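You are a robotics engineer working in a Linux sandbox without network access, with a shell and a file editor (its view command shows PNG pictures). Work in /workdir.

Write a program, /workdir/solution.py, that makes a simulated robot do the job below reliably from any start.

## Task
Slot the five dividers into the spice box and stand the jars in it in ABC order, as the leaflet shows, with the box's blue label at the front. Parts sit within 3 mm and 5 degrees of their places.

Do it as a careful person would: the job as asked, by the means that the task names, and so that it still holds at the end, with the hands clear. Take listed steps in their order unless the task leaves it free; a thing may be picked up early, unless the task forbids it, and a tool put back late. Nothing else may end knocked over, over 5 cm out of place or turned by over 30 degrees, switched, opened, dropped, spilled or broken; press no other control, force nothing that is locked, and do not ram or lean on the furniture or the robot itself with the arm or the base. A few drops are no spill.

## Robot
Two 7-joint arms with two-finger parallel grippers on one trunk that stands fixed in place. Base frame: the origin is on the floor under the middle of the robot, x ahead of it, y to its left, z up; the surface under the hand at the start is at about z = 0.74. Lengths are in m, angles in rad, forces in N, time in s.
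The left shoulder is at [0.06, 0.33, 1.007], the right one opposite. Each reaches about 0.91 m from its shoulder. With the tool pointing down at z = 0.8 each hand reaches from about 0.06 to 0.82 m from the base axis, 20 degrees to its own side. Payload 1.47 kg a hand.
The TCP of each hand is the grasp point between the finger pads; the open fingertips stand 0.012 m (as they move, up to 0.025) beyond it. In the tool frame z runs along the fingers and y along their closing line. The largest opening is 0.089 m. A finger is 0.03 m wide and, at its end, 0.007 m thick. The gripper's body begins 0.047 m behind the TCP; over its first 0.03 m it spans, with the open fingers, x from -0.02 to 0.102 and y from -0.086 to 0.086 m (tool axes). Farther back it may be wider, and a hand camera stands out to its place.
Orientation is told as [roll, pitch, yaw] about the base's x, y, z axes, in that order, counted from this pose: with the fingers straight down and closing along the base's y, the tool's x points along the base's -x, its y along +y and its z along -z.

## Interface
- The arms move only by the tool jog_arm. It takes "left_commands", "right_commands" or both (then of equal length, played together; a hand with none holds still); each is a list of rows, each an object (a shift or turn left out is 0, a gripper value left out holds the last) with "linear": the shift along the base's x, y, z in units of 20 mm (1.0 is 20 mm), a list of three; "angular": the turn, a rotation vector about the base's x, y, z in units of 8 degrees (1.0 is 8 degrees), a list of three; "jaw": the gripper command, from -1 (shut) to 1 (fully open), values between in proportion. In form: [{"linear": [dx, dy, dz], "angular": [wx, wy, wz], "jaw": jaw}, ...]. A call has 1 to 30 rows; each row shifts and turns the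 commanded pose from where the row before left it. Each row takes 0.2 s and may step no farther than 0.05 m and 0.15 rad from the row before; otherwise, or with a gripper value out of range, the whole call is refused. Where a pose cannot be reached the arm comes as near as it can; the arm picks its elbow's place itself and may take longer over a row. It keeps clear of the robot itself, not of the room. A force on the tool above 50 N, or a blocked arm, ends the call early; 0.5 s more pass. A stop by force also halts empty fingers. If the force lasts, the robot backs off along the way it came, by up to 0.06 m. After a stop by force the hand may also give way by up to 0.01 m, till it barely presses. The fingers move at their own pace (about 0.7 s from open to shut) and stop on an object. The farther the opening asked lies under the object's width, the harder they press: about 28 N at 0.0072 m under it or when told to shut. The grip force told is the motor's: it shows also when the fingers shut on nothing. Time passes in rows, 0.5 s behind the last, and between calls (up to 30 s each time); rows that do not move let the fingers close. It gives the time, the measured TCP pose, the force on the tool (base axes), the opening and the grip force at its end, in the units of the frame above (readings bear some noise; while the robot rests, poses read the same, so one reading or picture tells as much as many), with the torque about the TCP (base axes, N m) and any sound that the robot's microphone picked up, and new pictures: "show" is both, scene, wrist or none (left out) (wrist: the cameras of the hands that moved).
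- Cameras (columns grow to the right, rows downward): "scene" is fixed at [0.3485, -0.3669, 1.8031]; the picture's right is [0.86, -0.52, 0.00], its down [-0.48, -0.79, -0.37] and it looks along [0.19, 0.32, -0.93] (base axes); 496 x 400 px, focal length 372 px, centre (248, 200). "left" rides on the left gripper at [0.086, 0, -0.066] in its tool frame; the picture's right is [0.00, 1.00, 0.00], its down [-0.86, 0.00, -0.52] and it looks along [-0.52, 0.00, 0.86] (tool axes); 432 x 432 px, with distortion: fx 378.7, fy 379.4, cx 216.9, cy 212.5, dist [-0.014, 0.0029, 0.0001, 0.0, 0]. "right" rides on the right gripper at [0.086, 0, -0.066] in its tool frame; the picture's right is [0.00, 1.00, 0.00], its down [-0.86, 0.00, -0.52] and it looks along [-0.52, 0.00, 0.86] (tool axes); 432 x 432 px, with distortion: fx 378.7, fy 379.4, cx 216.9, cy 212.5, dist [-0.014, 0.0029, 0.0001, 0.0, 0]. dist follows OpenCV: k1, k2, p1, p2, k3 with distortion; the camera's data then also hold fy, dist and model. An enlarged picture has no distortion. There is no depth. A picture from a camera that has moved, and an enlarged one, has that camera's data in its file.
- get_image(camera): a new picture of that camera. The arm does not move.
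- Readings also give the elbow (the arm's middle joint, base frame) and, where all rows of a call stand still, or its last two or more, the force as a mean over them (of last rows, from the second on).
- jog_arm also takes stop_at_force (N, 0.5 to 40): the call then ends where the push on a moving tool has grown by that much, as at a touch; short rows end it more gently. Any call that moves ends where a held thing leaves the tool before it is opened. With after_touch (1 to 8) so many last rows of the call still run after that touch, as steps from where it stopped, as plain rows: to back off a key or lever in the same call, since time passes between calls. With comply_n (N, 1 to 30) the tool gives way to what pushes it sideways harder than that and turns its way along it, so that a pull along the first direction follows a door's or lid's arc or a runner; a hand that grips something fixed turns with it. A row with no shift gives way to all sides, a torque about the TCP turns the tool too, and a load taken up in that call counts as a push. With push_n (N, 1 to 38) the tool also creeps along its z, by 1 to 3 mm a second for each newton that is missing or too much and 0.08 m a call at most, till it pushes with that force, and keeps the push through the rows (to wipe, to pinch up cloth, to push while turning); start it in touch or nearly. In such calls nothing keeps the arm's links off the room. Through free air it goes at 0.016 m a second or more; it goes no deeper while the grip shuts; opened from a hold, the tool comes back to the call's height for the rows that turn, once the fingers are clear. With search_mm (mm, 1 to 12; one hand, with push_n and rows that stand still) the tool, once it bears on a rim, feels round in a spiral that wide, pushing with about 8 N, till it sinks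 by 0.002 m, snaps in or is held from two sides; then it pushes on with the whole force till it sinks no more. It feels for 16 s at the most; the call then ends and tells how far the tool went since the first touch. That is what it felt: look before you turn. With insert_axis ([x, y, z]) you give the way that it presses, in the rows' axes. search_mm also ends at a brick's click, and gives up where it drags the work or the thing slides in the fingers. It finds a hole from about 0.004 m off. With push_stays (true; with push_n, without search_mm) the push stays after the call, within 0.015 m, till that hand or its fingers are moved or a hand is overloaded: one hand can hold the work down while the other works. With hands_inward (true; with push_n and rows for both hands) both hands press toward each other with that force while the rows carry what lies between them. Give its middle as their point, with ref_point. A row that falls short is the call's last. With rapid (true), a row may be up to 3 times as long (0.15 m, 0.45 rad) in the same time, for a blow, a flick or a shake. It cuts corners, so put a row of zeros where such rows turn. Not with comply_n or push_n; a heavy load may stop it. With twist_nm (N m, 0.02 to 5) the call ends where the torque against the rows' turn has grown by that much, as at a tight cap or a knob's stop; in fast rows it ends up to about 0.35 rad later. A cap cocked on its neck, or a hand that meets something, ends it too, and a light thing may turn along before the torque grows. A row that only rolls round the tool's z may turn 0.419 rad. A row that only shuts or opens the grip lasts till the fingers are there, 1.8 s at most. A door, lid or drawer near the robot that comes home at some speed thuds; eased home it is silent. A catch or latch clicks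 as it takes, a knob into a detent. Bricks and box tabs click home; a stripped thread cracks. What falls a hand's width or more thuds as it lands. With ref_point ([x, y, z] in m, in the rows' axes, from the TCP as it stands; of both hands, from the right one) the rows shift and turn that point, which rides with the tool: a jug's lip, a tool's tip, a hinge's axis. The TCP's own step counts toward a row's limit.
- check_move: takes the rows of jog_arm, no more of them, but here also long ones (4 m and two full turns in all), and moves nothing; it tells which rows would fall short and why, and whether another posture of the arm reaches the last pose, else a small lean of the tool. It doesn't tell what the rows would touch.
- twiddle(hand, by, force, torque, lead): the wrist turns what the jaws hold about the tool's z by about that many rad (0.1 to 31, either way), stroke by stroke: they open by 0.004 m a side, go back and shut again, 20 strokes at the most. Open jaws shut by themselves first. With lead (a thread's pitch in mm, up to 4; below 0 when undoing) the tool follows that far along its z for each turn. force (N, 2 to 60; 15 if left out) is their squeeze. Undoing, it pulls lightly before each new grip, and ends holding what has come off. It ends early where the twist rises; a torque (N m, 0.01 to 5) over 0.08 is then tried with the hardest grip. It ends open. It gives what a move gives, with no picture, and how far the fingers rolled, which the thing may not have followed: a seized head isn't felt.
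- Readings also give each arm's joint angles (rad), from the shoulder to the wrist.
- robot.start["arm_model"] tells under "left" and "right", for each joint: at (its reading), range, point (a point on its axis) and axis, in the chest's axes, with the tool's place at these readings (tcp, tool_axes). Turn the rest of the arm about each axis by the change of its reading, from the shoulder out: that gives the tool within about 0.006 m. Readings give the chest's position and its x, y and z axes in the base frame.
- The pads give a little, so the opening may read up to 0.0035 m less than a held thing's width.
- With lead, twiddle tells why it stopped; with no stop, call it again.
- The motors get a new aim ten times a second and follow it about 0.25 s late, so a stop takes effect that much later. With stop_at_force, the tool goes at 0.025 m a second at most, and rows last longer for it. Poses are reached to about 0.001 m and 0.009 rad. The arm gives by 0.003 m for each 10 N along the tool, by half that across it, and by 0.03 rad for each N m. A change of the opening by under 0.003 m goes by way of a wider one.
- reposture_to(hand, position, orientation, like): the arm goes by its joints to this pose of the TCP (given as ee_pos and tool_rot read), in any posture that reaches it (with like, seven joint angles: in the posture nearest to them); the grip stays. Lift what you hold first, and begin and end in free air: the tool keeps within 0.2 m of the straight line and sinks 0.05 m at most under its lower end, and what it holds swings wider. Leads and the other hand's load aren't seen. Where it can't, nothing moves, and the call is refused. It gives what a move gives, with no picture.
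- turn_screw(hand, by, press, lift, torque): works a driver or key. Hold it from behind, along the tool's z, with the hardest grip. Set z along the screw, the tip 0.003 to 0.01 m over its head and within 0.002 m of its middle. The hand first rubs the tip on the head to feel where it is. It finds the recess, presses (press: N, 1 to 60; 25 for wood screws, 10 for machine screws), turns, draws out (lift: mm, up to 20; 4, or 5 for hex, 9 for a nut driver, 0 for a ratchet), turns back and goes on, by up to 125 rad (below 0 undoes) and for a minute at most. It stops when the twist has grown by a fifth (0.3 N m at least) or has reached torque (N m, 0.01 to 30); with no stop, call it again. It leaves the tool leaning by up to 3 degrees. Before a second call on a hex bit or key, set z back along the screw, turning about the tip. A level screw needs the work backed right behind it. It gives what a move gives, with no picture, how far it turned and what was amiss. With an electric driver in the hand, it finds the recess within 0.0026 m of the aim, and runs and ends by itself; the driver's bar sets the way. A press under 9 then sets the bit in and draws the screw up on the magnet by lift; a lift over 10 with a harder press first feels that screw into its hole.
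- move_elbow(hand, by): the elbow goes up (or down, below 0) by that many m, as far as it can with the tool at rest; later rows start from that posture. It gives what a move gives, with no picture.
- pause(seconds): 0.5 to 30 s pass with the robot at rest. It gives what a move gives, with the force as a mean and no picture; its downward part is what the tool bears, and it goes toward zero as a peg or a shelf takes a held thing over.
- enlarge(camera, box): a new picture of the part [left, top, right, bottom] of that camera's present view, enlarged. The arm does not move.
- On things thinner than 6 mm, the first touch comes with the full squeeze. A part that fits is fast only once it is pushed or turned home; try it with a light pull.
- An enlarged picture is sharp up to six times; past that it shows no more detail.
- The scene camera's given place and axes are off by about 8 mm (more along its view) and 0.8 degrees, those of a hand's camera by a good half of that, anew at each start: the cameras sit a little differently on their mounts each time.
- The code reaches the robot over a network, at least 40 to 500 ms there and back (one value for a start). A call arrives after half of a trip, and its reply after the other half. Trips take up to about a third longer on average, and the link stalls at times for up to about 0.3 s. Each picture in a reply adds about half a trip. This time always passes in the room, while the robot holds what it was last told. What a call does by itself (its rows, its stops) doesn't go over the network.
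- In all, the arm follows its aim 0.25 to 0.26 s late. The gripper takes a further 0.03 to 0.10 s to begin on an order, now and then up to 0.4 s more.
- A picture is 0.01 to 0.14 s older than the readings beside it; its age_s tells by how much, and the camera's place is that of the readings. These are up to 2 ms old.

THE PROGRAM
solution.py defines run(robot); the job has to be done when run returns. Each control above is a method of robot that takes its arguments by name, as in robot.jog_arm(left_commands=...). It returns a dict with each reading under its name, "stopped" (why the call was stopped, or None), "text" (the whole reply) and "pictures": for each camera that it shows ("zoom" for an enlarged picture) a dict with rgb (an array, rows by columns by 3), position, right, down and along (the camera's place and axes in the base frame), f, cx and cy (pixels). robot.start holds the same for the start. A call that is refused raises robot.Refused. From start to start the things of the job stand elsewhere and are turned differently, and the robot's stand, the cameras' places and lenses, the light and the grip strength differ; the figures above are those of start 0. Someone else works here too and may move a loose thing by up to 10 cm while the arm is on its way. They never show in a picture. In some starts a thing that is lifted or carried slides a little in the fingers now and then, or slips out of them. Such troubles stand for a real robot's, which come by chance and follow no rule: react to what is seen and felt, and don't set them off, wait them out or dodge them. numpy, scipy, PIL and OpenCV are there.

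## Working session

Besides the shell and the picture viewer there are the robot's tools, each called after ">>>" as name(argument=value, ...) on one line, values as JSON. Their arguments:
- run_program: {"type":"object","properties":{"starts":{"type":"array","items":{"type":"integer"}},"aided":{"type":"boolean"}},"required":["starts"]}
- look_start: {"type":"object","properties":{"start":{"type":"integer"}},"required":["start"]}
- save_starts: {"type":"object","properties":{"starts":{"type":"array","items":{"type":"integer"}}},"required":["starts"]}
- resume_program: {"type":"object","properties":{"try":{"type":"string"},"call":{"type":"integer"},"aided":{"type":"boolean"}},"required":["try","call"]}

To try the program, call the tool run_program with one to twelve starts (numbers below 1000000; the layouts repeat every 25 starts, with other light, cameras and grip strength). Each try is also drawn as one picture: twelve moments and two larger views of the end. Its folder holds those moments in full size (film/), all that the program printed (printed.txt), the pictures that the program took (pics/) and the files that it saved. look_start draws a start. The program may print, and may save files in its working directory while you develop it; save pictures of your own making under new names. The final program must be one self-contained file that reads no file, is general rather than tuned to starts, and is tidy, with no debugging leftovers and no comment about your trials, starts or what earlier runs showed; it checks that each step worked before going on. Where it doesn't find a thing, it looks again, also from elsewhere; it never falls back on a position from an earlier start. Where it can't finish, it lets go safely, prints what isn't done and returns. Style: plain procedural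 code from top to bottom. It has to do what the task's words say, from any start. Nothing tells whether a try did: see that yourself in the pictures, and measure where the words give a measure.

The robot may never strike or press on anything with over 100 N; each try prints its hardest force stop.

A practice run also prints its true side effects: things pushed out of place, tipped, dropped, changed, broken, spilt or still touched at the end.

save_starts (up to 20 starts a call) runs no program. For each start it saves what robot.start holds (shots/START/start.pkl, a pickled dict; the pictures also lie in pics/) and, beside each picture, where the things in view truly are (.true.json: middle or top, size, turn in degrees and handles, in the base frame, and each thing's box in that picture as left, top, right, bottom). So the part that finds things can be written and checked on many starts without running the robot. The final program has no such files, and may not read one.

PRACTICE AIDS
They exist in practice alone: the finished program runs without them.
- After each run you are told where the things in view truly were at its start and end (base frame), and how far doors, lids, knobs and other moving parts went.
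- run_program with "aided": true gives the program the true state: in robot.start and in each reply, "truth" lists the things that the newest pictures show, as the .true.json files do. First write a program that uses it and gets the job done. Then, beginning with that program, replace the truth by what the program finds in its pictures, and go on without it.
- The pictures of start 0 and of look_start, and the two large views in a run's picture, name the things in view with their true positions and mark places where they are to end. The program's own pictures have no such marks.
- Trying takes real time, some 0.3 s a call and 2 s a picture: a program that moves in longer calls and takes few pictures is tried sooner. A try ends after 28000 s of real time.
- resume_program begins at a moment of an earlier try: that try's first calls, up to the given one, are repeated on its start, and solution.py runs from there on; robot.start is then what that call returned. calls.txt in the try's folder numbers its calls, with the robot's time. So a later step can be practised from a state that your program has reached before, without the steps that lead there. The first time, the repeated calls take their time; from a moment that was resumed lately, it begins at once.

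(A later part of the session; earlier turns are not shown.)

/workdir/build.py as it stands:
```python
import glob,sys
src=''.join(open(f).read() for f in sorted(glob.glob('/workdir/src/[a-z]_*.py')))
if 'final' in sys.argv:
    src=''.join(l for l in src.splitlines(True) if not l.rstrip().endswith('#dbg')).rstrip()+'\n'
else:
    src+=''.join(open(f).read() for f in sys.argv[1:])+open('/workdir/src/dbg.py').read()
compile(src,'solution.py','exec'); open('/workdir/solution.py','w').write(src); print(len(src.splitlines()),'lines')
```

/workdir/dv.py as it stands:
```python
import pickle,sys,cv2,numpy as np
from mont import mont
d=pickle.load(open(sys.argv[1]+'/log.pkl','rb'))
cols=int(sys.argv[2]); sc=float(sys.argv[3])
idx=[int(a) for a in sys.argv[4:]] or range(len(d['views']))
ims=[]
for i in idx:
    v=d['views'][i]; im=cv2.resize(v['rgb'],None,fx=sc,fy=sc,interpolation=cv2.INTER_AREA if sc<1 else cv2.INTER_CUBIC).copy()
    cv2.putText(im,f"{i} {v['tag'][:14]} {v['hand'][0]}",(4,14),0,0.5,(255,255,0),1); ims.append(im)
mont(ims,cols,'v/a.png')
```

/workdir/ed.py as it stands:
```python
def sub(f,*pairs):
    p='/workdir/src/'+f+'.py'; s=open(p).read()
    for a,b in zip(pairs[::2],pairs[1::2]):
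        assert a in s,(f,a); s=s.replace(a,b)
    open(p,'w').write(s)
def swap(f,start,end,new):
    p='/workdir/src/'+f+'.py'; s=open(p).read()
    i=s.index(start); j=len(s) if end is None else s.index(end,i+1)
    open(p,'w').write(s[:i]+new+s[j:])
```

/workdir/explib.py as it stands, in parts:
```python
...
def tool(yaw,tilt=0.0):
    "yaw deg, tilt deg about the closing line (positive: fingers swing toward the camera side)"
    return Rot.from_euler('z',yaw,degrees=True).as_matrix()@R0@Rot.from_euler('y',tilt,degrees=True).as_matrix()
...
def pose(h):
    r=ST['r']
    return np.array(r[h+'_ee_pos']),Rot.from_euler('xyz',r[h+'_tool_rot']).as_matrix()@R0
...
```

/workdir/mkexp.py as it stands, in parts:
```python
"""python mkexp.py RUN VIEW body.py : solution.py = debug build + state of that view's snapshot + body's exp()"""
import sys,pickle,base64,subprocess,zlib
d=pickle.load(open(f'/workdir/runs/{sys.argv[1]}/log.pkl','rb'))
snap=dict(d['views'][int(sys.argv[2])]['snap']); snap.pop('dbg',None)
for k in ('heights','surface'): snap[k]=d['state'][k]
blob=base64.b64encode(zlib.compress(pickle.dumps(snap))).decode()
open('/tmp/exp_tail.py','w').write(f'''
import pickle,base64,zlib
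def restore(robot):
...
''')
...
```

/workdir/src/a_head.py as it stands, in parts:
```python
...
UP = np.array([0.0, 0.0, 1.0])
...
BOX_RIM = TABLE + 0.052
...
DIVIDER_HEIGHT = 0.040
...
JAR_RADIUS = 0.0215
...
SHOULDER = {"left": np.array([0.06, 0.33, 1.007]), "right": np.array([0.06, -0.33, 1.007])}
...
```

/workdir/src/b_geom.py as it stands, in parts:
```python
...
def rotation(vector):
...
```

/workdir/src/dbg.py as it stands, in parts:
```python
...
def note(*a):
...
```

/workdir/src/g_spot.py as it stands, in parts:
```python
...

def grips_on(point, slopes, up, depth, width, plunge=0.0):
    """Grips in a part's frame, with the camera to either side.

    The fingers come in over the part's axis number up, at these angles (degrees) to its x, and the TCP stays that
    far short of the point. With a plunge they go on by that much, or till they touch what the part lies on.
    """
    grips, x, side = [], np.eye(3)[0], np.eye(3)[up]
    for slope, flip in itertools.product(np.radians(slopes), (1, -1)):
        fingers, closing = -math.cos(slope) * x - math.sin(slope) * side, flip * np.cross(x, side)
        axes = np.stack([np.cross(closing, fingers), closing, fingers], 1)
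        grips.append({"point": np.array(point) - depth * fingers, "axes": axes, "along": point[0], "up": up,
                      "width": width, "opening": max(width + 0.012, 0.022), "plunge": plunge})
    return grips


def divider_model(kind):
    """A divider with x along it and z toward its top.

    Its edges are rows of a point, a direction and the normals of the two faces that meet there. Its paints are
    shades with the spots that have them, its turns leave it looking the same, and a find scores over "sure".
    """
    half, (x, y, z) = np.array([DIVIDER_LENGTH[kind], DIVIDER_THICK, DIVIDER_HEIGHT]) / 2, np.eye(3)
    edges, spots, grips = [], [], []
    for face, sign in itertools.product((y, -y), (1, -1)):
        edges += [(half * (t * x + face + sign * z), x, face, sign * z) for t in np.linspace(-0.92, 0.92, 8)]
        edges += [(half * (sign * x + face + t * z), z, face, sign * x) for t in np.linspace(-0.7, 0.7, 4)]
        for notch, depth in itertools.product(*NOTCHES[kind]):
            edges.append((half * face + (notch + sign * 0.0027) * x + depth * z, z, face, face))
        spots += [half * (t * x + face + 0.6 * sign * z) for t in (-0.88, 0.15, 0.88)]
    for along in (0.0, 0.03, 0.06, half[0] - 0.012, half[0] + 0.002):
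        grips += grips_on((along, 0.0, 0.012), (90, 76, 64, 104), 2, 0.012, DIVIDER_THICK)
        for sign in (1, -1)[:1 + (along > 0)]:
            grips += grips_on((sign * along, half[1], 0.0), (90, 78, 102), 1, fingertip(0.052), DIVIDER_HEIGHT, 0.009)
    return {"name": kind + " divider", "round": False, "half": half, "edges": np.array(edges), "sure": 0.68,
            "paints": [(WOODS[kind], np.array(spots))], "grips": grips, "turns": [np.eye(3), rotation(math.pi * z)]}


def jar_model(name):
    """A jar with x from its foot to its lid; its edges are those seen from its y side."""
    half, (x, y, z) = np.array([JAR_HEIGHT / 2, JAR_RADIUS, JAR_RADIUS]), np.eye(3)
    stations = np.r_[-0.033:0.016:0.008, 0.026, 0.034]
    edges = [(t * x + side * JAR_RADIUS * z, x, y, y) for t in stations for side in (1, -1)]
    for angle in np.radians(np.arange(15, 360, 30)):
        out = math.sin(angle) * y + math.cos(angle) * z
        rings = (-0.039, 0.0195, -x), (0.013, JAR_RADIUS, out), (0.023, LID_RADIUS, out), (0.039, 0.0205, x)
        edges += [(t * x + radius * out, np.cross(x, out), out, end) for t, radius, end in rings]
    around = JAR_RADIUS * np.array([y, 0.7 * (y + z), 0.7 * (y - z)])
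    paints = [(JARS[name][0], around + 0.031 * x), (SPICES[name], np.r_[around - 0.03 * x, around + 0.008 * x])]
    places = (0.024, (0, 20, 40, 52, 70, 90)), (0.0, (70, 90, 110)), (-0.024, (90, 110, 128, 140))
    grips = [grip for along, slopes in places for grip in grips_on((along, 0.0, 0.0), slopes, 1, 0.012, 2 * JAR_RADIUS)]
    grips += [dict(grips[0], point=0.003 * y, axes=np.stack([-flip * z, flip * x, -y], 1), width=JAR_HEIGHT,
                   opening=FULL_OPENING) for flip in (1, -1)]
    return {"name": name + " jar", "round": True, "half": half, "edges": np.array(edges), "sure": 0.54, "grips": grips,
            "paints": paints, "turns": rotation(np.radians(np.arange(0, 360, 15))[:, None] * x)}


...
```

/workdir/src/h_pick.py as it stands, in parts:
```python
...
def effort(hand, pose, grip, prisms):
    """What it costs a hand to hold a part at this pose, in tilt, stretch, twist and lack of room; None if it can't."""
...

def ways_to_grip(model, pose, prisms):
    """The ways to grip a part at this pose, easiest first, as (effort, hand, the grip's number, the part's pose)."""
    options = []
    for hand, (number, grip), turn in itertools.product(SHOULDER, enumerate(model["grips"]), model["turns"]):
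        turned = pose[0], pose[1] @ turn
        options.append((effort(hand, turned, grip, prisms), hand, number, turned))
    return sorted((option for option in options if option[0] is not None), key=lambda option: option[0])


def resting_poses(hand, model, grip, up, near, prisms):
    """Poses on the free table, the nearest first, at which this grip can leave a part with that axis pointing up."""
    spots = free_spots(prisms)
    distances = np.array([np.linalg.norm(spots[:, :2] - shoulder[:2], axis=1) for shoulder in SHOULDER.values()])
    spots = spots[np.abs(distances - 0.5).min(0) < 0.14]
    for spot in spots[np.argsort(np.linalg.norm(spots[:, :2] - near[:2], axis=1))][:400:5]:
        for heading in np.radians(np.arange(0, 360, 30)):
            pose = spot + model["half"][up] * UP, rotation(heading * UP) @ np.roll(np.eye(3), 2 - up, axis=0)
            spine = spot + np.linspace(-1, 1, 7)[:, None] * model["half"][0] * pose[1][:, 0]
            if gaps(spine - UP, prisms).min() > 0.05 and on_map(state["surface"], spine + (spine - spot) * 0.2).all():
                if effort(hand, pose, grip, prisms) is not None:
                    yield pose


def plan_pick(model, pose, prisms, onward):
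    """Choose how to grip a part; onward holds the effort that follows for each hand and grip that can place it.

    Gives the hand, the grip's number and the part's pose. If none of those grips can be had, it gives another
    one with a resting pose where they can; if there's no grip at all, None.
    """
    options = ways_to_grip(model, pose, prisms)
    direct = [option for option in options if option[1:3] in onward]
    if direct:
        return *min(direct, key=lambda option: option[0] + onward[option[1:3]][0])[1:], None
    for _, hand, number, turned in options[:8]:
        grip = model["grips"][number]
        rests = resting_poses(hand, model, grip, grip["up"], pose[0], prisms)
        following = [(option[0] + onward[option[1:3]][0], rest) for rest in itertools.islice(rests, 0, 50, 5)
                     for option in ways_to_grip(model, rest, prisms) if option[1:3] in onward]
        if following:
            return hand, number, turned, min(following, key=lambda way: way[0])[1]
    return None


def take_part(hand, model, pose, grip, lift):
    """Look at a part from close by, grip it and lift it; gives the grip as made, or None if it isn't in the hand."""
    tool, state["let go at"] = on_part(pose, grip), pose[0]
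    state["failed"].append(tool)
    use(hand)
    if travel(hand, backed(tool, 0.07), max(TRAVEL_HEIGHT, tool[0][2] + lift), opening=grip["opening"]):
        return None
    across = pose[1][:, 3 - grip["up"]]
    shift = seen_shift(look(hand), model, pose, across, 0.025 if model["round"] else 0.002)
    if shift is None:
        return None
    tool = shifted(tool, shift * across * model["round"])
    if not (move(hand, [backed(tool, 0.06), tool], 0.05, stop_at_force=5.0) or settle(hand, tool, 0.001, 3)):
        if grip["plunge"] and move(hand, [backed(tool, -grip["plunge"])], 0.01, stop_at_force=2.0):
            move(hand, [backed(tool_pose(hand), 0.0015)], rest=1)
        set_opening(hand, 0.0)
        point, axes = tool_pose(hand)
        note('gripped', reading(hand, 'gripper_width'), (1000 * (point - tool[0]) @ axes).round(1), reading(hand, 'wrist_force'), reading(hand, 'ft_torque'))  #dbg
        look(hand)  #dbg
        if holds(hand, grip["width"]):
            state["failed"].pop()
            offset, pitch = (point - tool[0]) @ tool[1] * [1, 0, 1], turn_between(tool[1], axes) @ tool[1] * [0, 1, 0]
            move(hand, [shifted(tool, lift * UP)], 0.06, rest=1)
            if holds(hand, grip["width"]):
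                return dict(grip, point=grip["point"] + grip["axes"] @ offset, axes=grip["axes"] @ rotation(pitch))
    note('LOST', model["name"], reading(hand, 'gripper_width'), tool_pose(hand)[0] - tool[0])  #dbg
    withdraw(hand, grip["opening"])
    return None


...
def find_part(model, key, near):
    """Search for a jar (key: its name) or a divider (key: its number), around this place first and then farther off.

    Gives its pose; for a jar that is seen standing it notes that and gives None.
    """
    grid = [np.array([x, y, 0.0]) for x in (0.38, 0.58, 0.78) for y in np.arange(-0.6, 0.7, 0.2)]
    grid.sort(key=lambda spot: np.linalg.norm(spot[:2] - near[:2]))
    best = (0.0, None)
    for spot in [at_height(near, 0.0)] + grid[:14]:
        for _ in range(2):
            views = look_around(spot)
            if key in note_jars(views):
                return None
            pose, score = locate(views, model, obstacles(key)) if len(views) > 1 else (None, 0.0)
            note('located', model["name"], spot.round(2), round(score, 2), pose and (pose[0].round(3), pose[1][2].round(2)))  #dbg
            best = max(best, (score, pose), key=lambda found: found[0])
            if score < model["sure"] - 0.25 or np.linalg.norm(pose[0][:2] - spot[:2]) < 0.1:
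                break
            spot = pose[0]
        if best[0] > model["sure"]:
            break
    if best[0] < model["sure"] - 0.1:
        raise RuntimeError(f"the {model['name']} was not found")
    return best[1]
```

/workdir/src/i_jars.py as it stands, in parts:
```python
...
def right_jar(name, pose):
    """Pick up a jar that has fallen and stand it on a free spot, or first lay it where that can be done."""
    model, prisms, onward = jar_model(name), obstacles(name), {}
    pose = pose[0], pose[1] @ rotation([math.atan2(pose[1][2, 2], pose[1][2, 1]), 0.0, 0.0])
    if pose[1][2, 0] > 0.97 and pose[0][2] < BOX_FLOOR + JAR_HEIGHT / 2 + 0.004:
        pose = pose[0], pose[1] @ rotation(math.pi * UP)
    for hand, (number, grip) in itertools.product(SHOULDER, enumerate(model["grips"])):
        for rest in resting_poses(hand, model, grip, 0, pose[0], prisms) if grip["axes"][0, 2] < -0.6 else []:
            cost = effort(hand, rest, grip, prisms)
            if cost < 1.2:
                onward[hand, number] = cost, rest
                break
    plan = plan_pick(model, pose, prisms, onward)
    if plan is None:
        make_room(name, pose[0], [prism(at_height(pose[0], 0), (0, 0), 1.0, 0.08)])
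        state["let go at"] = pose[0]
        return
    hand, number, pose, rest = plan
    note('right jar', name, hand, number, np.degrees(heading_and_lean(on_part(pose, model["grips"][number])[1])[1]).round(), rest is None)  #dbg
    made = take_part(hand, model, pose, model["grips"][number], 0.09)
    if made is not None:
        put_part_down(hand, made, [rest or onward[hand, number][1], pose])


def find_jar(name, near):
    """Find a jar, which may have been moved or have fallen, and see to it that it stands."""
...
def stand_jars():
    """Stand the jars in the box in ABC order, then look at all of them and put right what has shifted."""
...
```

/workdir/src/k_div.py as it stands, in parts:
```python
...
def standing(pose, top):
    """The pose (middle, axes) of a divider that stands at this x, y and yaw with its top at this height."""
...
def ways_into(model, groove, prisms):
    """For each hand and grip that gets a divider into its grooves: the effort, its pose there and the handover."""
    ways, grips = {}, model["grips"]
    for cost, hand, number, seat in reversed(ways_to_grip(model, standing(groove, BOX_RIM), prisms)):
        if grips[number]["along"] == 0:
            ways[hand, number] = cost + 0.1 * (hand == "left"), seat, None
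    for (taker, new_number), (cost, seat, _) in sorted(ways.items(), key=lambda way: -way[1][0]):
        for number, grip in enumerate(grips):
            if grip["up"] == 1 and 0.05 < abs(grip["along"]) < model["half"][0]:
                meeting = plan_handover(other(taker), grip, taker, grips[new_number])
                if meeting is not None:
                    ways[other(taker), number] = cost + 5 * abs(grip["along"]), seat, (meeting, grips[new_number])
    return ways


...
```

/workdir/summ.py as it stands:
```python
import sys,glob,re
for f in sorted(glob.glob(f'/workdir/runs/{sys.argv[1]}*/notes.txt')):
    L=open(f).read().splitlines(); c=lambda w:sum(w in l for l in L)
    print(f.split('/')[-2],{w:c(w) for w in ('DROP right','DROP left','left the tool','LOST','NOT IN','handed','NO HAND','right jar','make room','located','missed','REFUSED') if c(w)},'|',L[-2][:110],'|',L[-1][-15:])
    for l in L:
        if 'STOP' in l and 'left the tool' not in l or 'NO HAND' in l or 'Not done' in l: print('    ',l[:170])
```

```bash
cd /workdir; python summ.py 029; cat > rec.sh <<'E'
grep -v -E "settle|straighten|lowered|\] box |\] set |stood|gripped" runs/$1/notes.txt | sed -e 's/array//g' | awk '/TRUE/{t=$0; sub(/.*TRUE/,"T",t); next} /located/{sub(/\(\(.*/,""); print $0, t; t=""; next} {print}' | cut -c1-150
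E
sh rec.sh 029_start412 | tail -24 | head -12; echo; sh rec.sh 029_start413 | tail -n +7 | head -22
```

```text
029_start410 {'DROP right': 5, 'DROP left': 13, 'LOST': 16, 'NOT IN': 2, 'handed': 1, 'right jar': 7, 'make room': 1, 'located': 16, 'missed': 2} | [2164 c850 v211] final [] 1.4 |  real time 1472
029_start411 {'DROP right': 2, 'DROP left': 5, 'LOST': 6, 'NOT IN': 3, 'handed': 1, 'right jar': 1, 'located': 6, 'missed': 1} | [1313 c543 v132] final [] 1.1 | ] real time 926
029_start412 {'DROP right': 2, 'DROP left': 11, 'LOST': 11, 'NOT IN': 2, 'handed': 2, 'right jar': 6, 'located': 27} | [2087 c849 v218] Not done: the thyme jar was not found |  real time 1530
     [2087 c849 v218] Not done: the thyme jar was not found
029_start413 {'DROP right': 3, 'LOST': 2, 'NOT IN': 1, 'located': 17} | [604 c213 v81] Not done: the long divider was not found | ] real time 467
     [604 c213 v81] Not done: the long divider was not found
029_start414 {'DROP left': 12, 'left the tool': 3, 'LOST': 13, 'NOT IN': 2, 'handed': 2, 'right jar': 5, 'located': 11, 'missed': 1} | [1906 c897 v201] final [] 2.4 |  real time 1386
029_start415 {'DROP right': 3, 'DROP left': 4, 'LOST': 6, 'NOT IN': 1, 'handed': 1, 'right jar': 5, 'located': 9} | [1471 c665 v148] final [] 1.6 |  real time 1097
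029_start416 {'DROP right': 2, 'DROP left': 7, 'LOST': 7, 'NOT IN': 2, 'handed': 2, 'right jar': 2, 'located': 4} | [1280 c608 v142] final [] 2.0 | ] real time 947
029_start417 {'DROP right': 8, 'DROP left': 12, 'LOST': 17, 'NOT IN': 3, 'handed': 1, 'right jar': 10, 'located': 18, 'missed': 4} | [2290 c954 v222] final [] 2.4 |  real time 1584
[1651 c703 v161] put down [0.1 0.3 0.7] 0.0419
[1664 c709 v163] take salt left [0.54  0.241 0.723] 86.0 0.0 {'salt': 0.9} [0.2 0.4 0.3]
[1696 c726 v166] take thyme left [ 0.61   0.186 -1.587] -46.0 0.0 {'thyme': 0.92} [ 1.1 -1.6  5.4]
[1709 c732 v166] DROP left 0.043 [ 0.477 -0.013  0.914] 0.0002
[1709 c732 v166] LOST in carry thyme 0.0002 [ 0.4769 -0.0129  0.9138]
[1728 c742 v170] located thyme jar [ 0.48 -0.01  0.  ] 0.39  
[1750 c748 v173] located thyme jar [0.38 0.   0.  ] 0.37  
[1773 c754 v176] located thyme jar [0.58 0.   0.  ] 0.28  
[1802 c761 v179] located thyme jar [ 0.38 -0.2   0.  ] 0.32  
[1824 c767 v182] located thyme jar [ 0.44 -0.06  0.79] 0.4  
[1846 c773 v185] located thyme jar [ 0.58 -0.2   0.  ] 0.19  
[1869 c780 v188] located thyme jar [0.38 0.2  0.  ] 0.25  

[83 c33 v13] slide [0.643 0.016 0.067] [ 0.44  -0.035 -1.571] 43 left [-0.118  0.     0.795] []
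[94 c35 v14]   hover None 0.59 0.1
[111 c43 v16] spot box 0.82 [ 0.568  0.008 -3.089]
[114 c45 v17] slide [0.569 0.009 0.062] [ 0.44  -0.035 -1.571] 37 left [-0.118  0.     0.795] []
[119 c47 v18]   hover None 0.58 -0.1
[152 c60 v21] divider 1 [ 0.5735 -0.2428 -2.119 ] [ 0.4 -0.5 -0.2]
[152 c60 v21] move divider right 0 0.0 2  
[155 c62 v22]   hover long divider 0.43 0.2
[164 c68 v23] DROP right 0.0053 [ 0.575 -0.243  0.832] 0.0
[164 c68 v23] LOST long divider 0.0 [ 0.00175965 -0.00000093  0.0416    ]
[183 c78 v27] located long divider [ 0.58 -0.24  0.  ] 0.73  T [0.574, -0.242, 0.766] 0 -121.0 err [-0.5 -0.7  0.8]
[183 c78 v27] move divider right 0 0.0 2  
[194 c80 v28]   hover long divider 0.46 0.1
[203 c86 v29] DROP right 0.0046 [ 0.574 -0.243  0.812] 0.0
[203 c86 v29] LOST long divider 0.0 [ 0.00104289 -0.00011459  0.02136113]
[222 c96 v33] located long divider [ 0.57 -0.24  0.  ] 0.73  T [0.574, -0.242, 0.766] 0 -121.0 err [-0.8 -0.4  0.9]
[222 c96 v33] move divider right 0 0.0 2  
[234 c98 v34]   hover long divider 0.45 -0.5
[249 c107 v35] DROP right 0.005 [ 0.523 -0.14   0.88 ] 0.0002
[249 c107 v35] NOT IN 0.0002 [ 0.5228 -0.1401  0.8804]
[249 c107 v35] put down [-50.3 102.3  88.9] 0.0002
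[267 c117 v39] located long divider [ 0.52 -0.14  0.  ] 0.52  T [0.559, -0.179, 0.778] 32 -121.0 err [0.3 1.1 0.2]
```

```bash
cd /workdir && sh rec.sh 029_start413 | tail -n +29 | head -4; python dv.py runs/029_start413 3 0.85 36 37 38; cp v/a.png v/b.png; python dv.py runs/029_start412 3 0.85 167 168 169; python - <<'E'
import cv2,numpy as np
cv2.imwrite('v/a.png',np.vstack([cv2.imread('v/b.png'),cv2.imread('v/a.png')]))
E
```

```text
[288 c123 v42] located long divider [ 0.58 -0.2   0.  ] 0.53  T [0.559, -0.179, 0.778] 32 -121.0 err [-0.1  1.1  0.6]
[312 c130 v45] located long divider [0.58 0.   0.  ] 0.37  T [0.559, -0.179, 0.778] 32 -121.0 err [  0.9 134.8  -7.5]
[340 c137 v48] located long divider [ 0.38 -0.2   0.  ] 0.33  T [0.559, -0.179, 0.778] 32 -121.0 err [-184.5  152.8  -12.8]
[365 c144 v51] located long divider [0.38 0.   0.  ] 0.25  T [0.559, -0.179, 0.778] 32 -121.0 err [-169.5  137.6  -24.5]
```

View /workdir/v/a.png

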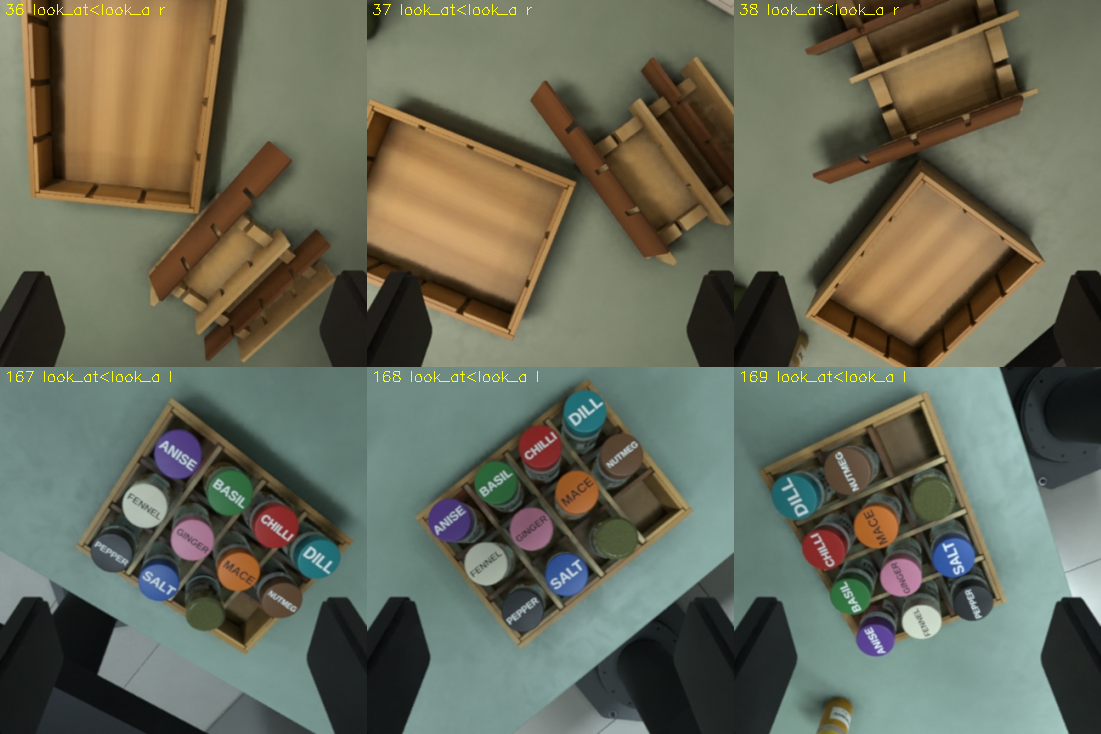

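```bash
cd /workdir && PYTHONPATH=/workdir python - <<'E'
from ed import *
swap('g_spot','def grips_on(','def divider_model','''def grips_on(point, slopes, up, depth, width, plunge=0.0):
    """Grips in a part's frame, with the camera to either side; up is the direction that is up when it is set down.

    The fingers come in from that side, at these angles (degrees) to the part's x, and the TCP stays that far short
    of the point. With a plunge they go on by that much, or till they touch what the part lies on.
    """
    grips, x = [], np.eye(3)[0]
    for slope, flip in itertools.product(np.radians(slopes), (1, -1)):
        fingers, closing = -math.cos(slope) * x - math.sin(slope) * up, flip * np.cross(x, up)
        axes = np.stack([np.cross(closing, fingers), closing, fingers], 1)
        grips.append({"point": np.array(point) - depth * fingers, "axes": axes, "along": point[0], "up": up,
                      "width": width, "opening": max(width + 0.012, 0.022), "plunge": plunge})
    return grips


''')
sub('g_spot','(90, 76, 64, 104), 2, 0.012','(90, 76, 64, 104), z, 0.012','(90, 78, 102), 1, fingertip','(90, 78, 102), y, fingertip',
'slopes, 1, 0.012, 2 * JAR_RADIUS)]\n','slopes, y, 0.012, 2 * JAR_RADIUS)]\n    grips += [dict(grip, up=-x) for grip in grips_on((-0.024, 0.0, 0.0), [180], y, 0.012, 2 * JAR_RADIUS)]\n')
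sub('h_pick','with that axis pointing up."""','with that direction up."""',
'''pose = spot + model["half"][up] * UP, rotation(heading * UP) @ np.roll(np.eye(3), 2 - up, axis=0)''',
'''pose = spot + abs(model["half"] @ up) * UP, rotation(heading * UP) @ rotation(np.cross(up, UP) * math.pi / 2)''',
'across = pose[1][:, 3 - grip["up"]]','across = pose[1][:, 2] if model["round"] else tool[1][:, 1]',
'best[0] < model["sure"] - 0.1','best[0] < model["sure"] - 0.2')
sub('h_pick','''            pose = spot + abs(model["half"] @ up) * UP, rotation(heading * UP) @ rotation(np.cross(up, UP) * math.pi / 2)
''','''            pose = spot + abs(model["half"] @ up) * UP, rotation(heading * UP) @ attitude
''','''    spots = spots[np.abs(distances - 0.5).min(0) < 0.14]
''','''    spots, attitude = spots[np.abs(distances - 0.5).min(0) < 0.14], rotation(np.cross(up, UP) * math.pi / 2)
''')
swap('h_pick','def ways_to_grip(','def resting_poses','''def ways_to_grip(model, pose, prisms):
    """The ways to grip a part at this pose, easiest first, as (effort, hand, the grip's number, the part's pose)."""
    options, poses = [], [(pose[0], pose[1] @ turn) for turn in model["turns"]]
    for hand, (number, grip) in itertools.product(SHOULDER, enumerate(model["grips"])):
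        ways = [(effort(hand, turned, grip, prisms), hand, number, turned) for turned in poses]
        options += sorted((way for way in ways if way[0] is not None), key=lambda way: way[0])[:1]
    return sorted(options, key=lambda way: way[0])


''')
swap('h_pick','def plan_pick(','def take_part','''def plan_pick(model, pose, prisms, onward):
    """Choose how to grip a part; onward holds the effort that follows for each hand and grip that can place it.

    Gives the hand, the grip's number and the part's pose. If none of those grips can be had, it gives another
    one with a resting pose where they can, or at least one in the open; if there's no grip at all, None.
    """
    options, into_the_open = ways_to_grip(model, pose, prisms), []
    direct = [option for option in options if option[1:3] in onward]
    if direct:
        return *min(direct, key=lambda option: option[0] + onward[option[1:3]][0])[1:], None
    for _, hand, number, turned in options[:8]:
        grip = model["grips"][number]
        rests = list(itertools.islice(resting_poses(hand, model, grip, grip["up"], pose[0], prisms), 0, 50, 5))
        following = [(option[0] + onward[option[1:3]][0], rest) for rest in rests
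                     for option in ways_to_grip(model, rest, prisms) if option[1:3] in onward]
        if following:
            return hand, number, turned, min(following, key=lambda way: way[0])[1]
        into_the_open += [(hand, number, turned, rest) for rest in rests]
    return into_the_open[0] if into_the_open else None


''')
sub('i_jars','''        for rest in resting_poses(hand, model, grip, 0, pose[0], prisms) if grip["axes"][0, 2] < -0.6 else []:
''','''        from_the_lid = grip["axes"][0, 2] < -0.6
        for rest in resting_poses(hand, model, grip, np.eye(3)[0], pose[0], prisms) if from_the_lid else []:
''')
sub('k_div','if grip["up"] == 1 and 0.05','if grip["width"] == DIVIDER_HEIGHT and 0.05',
'in reversed(ways_to_grip(model, standing(groove, BOX_RIM), prisms)):','in ways_to_grip(model, standing(groove, BOX_RIM), prisms):')
E
cat > /tmp/b1.py <<'E'
def exp():
    try:
        find_jar('thyme', np.array([0.477,-0.013,0.0]))
        stand_jars()
    except RuntimeError as e: note('ERR',e)
E
python mkexp.py 029_start412 166 /tmp/b1.py; grep -n "^73[0-4]" runs/029_start412/calls.txt | cut -c1-140
```

```text
1887 lines
730:730 1704.8 s jog_arm
731:731 1707.3 s jog_arm
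732:732 1708.6 s jog_arm
733:733 1709.9 s jog_arm
734:734 1711.2 s jog_arm
```

>>> resume_program(try="029_start412", call=734)

```text
start 412: the program ran to its end; ended at 3985 s after 686 calls; force stops 0; side effects: none; picture: runs/030_start412/film.png
truly, at the start (base frame, m): spice box middle [0.726, -0.069, 0.766], turned -96.0 degrees; long divider middle [0.771, -0.347, 0.766], turned -61.0 degrees; long divider middle [0.701, -0.385, 0.766], turned -61.0 degrees; short divider middle [0.666, -0.404, 0.766], turned -61.0 degrees; short divider middle [0.736, -0.366, 0.766], turned -61.0 degrees; short divider middle [0.806, -0.328, 0.766], turned -61.0 degrees; anise jar middle [0.742, 0.277, 0.779], turned -64.0 degrees; basil jar middle [0.859, 0.205, 0.779], turned -103.0 degrees; chilli jar middle [0.558, 0.264, 0.779], turned -95.0 degrees; dill jar middle [0.733, 0.118, 0.779], turned -100.0 degrees; fennel jar middle [0.914, 0.333, 0.779], turned -6.0 degrees; ginger jar middle [0.571, 0.033, 0.779], turned -89.0 degrees; mace jar middle [0.68, 0.394, 0.779], turned -112.0 degrees; nutmeg jar middle [0.624, 0.295, 0.779], turned -89.0 degrees; pepper jar middle [0.884, 0.118, 0.779], turned -87.0 degrees; salt jar middle [0.623, 0.111, 0.779], turned -125.0 degrees
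truly, at the end (base frame, m): spice box middle [0.5, -0.035, 0.766], turned -91.0 degrees; long divider middle [0.472, -0.035, 0.772], turned 89.0 degrees; long divider middle [0.529, -0.036, 0.772], turned 89.0 degrees; short divider middle [0.501, 0.023, 0.772], turned 179.0 degrees; short divider middle [0.5, -0.035, 0.772], turned -1.0 degrees; short divider middle [0.5, -0.094, 0.772], turned 179.0 degrees; anise jar middle [0.559, 0.052, 0.791], turned -90.0 degrees; basil jar middle [0.559, -0.007, 0.791], turned -91.0 degrees; chilli jar middle [0.558, -0.064, 0.791], turned -91.0 degrees; dill jar middle [0.557, -0.122, 0.791], turned -90.0 degrees; fennel jar middle [0.502, 0.051, 0.791], turned -90.0 degrees; ginger jar middle [0.501, -0.006, 0.791], turned -91.0 degrees; mace jar middle [0.5, -0.064, 0.791], turned -90.0 degrees; nutmeg jar middle [0.5, -0.122, 0.791], turned -90.0 degrees; pepper jar middle [0.443, 0.053, 0.791], turned -91.0 degrees; salt jar middle [0.443, -0.004, 0.791], turned -91.0 degrees
```

```bash
cd /workdir; grep -v -E "settle|straighten|lowered|\] box |\] set " runs/030_start412/notes.txt | sed -e 's/array//g' | awk '/located/{if ($(NF-0) && match($0,/\] 0\.[0-9]+ \(\(/)) {s=substr($0,RSTART+2,4)+0; if (s<0.36) next}} {print}' | cut -c1-150 | head -70
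```

```text
[1728 c8 v4] located thyme jar [ 0.48 -0.01  0.  ] 0.41 (([ 0.437, -0.068,  0.795]), ([-1.  , -0.07, -0.01]))
[1751 c14 v7] located thyme jar [0.38 0.   0.  ] 0.41 (([ 0.441, -0.065,  0.797]), ([-1.  , -0.01, -0.03]))
[1827 c33 v16] located thyme jar [ 0.44 -0.06  0.79] 0.42 (([ 0.44 , -0.067,  0.796]), ([-1.  ,  0.07, -0.  ]))
[2099 c115 v52] right jar thyme left 24 [33. 21.] False
[2127 c119 v53]   hover thyme jar 0.09 -13.3
[2153 c128 v57] located thyme jar [ 0.44 -0.07  0.  ] 0.42 (([ 0.44 , -0.067,  0.796]), ([-1.  ,  0.  , -0.07]))
[2178 c135 v60] located thyme jar [0.38 0.   0.  ] 0.41 (([ 0.44 , -0.066,  0.797]), ([-1.  ,  0.04, -0.02]))
[2228 c148 v66] located thyme jar [ 0.44 -0.07  0.8 ] 0.42 (([ 0.44 , -0.067,  0.796]), ([-1.  ,  0.01, -0.07]))
[2281 c162 v72] located thyme jar [ 0.56 -0.12  0.84] 0.38 (([ 0.438, -0.067,  0.79 ]), ([-1.  , -0.  ,  0.01]))
[2517 c237 v105] right jar thyme left 24 [19. 32.] False
[2536 c239 v106]   hover thyme jar 0.09 0.0
[2561 c248 v110] located thyme jar [ 0.44 -0.07  0.  ] 0.42 (([ 0.44 , -0.067,  0.796]), ([-1.  ,  0.01,  0.06]))
[2585 c255 v113] located thyme jar [0.38 0.   0.  ] 0.39 (([ 0.44 , -0.065,  0.798]), ([-1.  ,  0.03,  0.02]))
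[2634 c268 v119] located thyme jar [ 0.44 -0.07  0.79] 0.41 (([ 0.44 , -0.068,  0.794]), ([-1.  ,  0.07,  0.  ]))
[2948 c365 v161] right jar thyme left 24 [39.  9.] False
[2968 c367 v162]   hover thyme jar 0.13 0.0
[2994 c376 v166] located thyme jar [ 0.44 -0.07  0.  ] 0.41 (([ 0.44 , -0.067,  0.796]), ([-1.  , -0.06,  0.01]))
[3019 c383 v169] located thyme jar [0.38 0.   0.  ] 0.4 (([ 0.441, -0.065,  0.797]), ([-1.  , -0.01,  0.03]))
[3069 c396 v175] located thyme jar [ 0.44 -0.06  0.8 ] 0.42 (([ 0.44 , -0.067,  0.796]), ([-1.  ,  0.02, -0.05]))
[3122 c410 v181] located thyme jar [ 0.56 -0.12  0.84] 0.38 (([ 0.439, -0.067,  0.791]), ([-1.  , -0.  ,  0.01]))
[3355 c485 v214] right jar thyme right 24 [ 21. -37.] False
[3382 c488 v215]   hover thyme jar 0.09 -6.7
[3415 c499 v219] located thyme jar [ 0.44 -0.07  0.  ] 0.41 (([ 0.44 , -0.068,  0.795]), ([-1.  ,  0.02,  0.06]))
[3440 c506 v222] located thyme jar [0.38 0.   0.  ] 0.38 (([ 0.441, -0.066,  0.797]), ([-1.  , -0.01, -0.05]))
[3489 c519 v228] located thyme jar [ 0.44 -0.06  0.79] 0.41 (([ 0.439, -0.068,  0.796]), ([-1.  ,  0.06,  0.04]))
[3780 c610 v267] right jar thyme left 23 [40. 31.] False
[3802 c612 v268]   hover thyme jar 0.37 0.8
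[3807 c614 v268] gripped 0.0432 [0.3 0.3 0. ] [0.5, -1.1, 0.7] [0.06, 0.0, -0.01]
[3827 c621 v269] put down [-0.2 -1.1  1.7] 0.0427
[3857 c633 v273] located thyme jar [ 0.45 -0.3   0.  ] 0.79 (([ 0.485, -0.301,  0.762]), ([0.  , 0.99, 0.15]))
[3857 c633 v273] right jar thyme right 6 [-38.   1.] True
[3869 c635 v274]   hover thyme jar 0.37 0.8
[3878 c640 v274] gripped 0.0427 [ 0.3 -0.5  0.3] [-1.0, 0.2, 0.3] [-0.02, -0.02, -0.01]
[3895 c646 v275] put down [ 0.1 -0.4  0.4] 0.0427
[3922 c656 v278] take thyme right [ 0.482 -0.301 -0.715] 94.0 0.0 {'thyme': 0.92} [-1.3  0.4  0.1]
[3944 c668 v280] stood thyme True [0.1 1.2] 0.6
[3954 c671 v281] take turmeric left [ 0.705  0.193 -1.226] -115.0 0.0 {'turmeric': 0.81} [ 0.2 -0.9  0.1]
[3979 c684 v283] stood turmeric True [-0.1  1.1] 0.1
[3984 c686 v284] final [] 1.8
[3984 c686 v284] real time 1727
```

```bash
cd /workdir && ls && ls src && wc -l src/*.py && cat build.py && cat x4.py && cat summ.py && cat rec.sh && ls runs | tail -20
```

```text
build.py
cal0.py
cal26.npy
dv.py
e1.py
e2.py
e3.py
e4.py
e5.py
e6.py
ed.py
explib.py
lib.py
mkexp.py
mont.py
ortho_hand.py
p.py
pics
pl1.py
prep.py
rec.sh
runs
shots
show.py
solution.py
src
src_bak_023
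src_bak_028
start0
summ.py
t1.py
t10.py
t11.py
t12.py
t13.py
t14.py
t15.py
t16.py
t17.py
t18.py
t19.py
t2.py
t20.py
t21.py
t22.py
t23.py
t24.py
t25.py
t26.py
t3.py
t4.py
t5.py
t6.py
t7.py
t8.py
t9.py
truthlib.py
v
x1.py
x2.py
x3.py
x4.py
a_head.py
b_geom.py
c_move.py
d_pics.py
dbg.py
e_find.py
f_lids.py
g_room.py
g_spot.py
h_look.py
h_pick.py
i_jars.py
j_box.py
k_div.py
z_run.py
   95 src/a_head.py
  120 src/b_geom.py
  145 src/c_move.py
   85 src/d_pics.py
   32 src/dbg.py
  123 src/e_find.py
  104 src/f_lids.py
  102 src/g_room.py
  188 src/g_spot.py
  171 src/h_look.py
  159 src/h_pick.py
  246 src/i_jars.py
  103 src/j_box.py
  168 src/k_div.py
   31 src/z_run.py
 1872 total
import glob,sys
src=''.join(open(f).read() for f in sorted(glob.glob('/workdir/src/[a-z]_*.py')))
if 'final' in sys.argv:
    src=''.join(l for l in src.splitlines(True) if not l.rstrip().endswith('#dbg')).rstrip()+'\n'
else:
    src+=''.join(open(f).read() for f in sys.argv[1:])+open('/workdir/src/dbg.py').read()
compile(src,'solution.py','exec'); open('/workdir/solution.py','w').write(src); print(len(src.splitlines()),'lines')

# practice only: deliberate drops, and truth beside the notes
import sys as _sys
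RNG=[None]; TRUTH={}; DROPS={'divider':0,'jar':0}
P_DIV=globals().get('P_DIV',0.4); P_JAR=globals().get('P_JAR',0.3)
def look(hand,held=None):
    r=state["robot"].get_image(camera=hand); picture=r["pictures"][hand]; t=r.get('truth',[])
    if isinstance(t,dict): t=t.get('things',[])
    TRUTH['now']=t
    view = make_view(hand, picture, reading(hand, "gripper_width"))
    keep(hand, picture, held); LOG['views'][-1]['truth']=t
    return view
_locate=locate
def locate(views,model,prisms):
    pose,score=_locate(views,model,prisms)
    T=[t for v in LOG['views'][-3:] for t in v.get('truth',[]) if t['name'].startswith(model['name'])]
    if T:
        t=min(T,key=lambda t:np.linalg.norm(np.array(t['centre'])-pose[0])); note('  TRUE',t['centre'],t['tilt'],t['yaw'],'err',(1000*(pose[0]-t['centre'])).round(1))
    return pose,score
_jog=jog; ARMED={}
def jog(hand,rows,**options):
    if RNG[0] is None and 'rack' in state: RNG[0]=np.random.default_rng(int(abs(state['rack'][0])*1e5)+SEED)
    stack=[]; f=_sys._getframe(1)
    while f: stack.append(f.f_code.co_name); f=f.f_back
    w=reading(hand,'gripper_width')
    if rows and rows[0].get('jaw')==-1 and len(rows)==1:
        out=_jog(hand,rows,**options); w=reading(hand,'gripper_width'); ARMED.pop(hand,None)
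        first='take_jar' in stack or ('take_part' in stack and 'move_divider' in stack and abs(tool_pose(hand)[0][2]-RACKED_TOP-0.004)<0.003 and w<0.006)
        if first and w>0.002 and RNG[0].random()<(P_DIV if w<0.006 else P_JAR): ARMED[hand]=RNG[0].choice([0,1,1]),RNG[0].uniform(0.3,1.0)
        return out
    if hand in ARMED and reading(hand,'grip_force')>5 and len(rows)>3 and not options:
        n,u=ARMED[hand]
        if n>0: ARMED[hand]=n-1,u
        else:
            del ARMED[hand]; k=min(max(int(len(rows)*u)-1,3),30); part=[dict(r) for r in rows[:k]]
            part[k-3]['jaw']=2*(w+0.005)/FULL_OPENING-1
            _jog(hand,part); _jog(hand,[{'jaw':-1}]); state['aim'][hand]=tool_pose(hand)
            note('DROP',hand,round(w,4),tool_pose(hand)[0].round(3),reading(hand,'gripper_width'))
            state['reply']=dict(state['reply'],stopped='the held thing left the tool'); return state['reply']['stopped']
    return _jog(hand,rows,**options)
import sys,glob,re
for f in sorted(glob.glob(f'/workdir/runs/{sys.argv[1]}*/notes.txt')):
    L=open(f).read().splitlines(); c=lambda w:sum(w in l for l in L)
    print(f.split('/')[-2],{w:c(w) for w in ('DROP right','DROP left','left the tool','LOST','NOT IN','handed','NO HAND','right jar','make room','located','missed','REFUSED') if c(w)},'|',L[-2][:110],'|',L[-1][-15:])
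    for l in L:
        if 'STOP' in l and 'left the tool' not in l or 'NO HAND' in l or 'Not done' in l: print('    ',l[:170])
grep -v -E "settle|straighten|lowered|\] box |\] set |stood|gripped" runs/$1/notes.txt | sed -e 's/array//g' | awk '/TRUE/{t=$0; sub(/.*TRUE/,"T",t); next} /located/{sub(/\(\(.*/,""); print $0, t; t=""; next} {print}' | cut -c1-150
025_start321
025_start322
026_start313
027_start402
027_start403
028_start404
028_start405
028_start406
028_start407
028_start408
028_start409
029_start410
029_start411
029_start412
029_start413
029_start414
029_start415
029_start416
029_start417
030_start412
```

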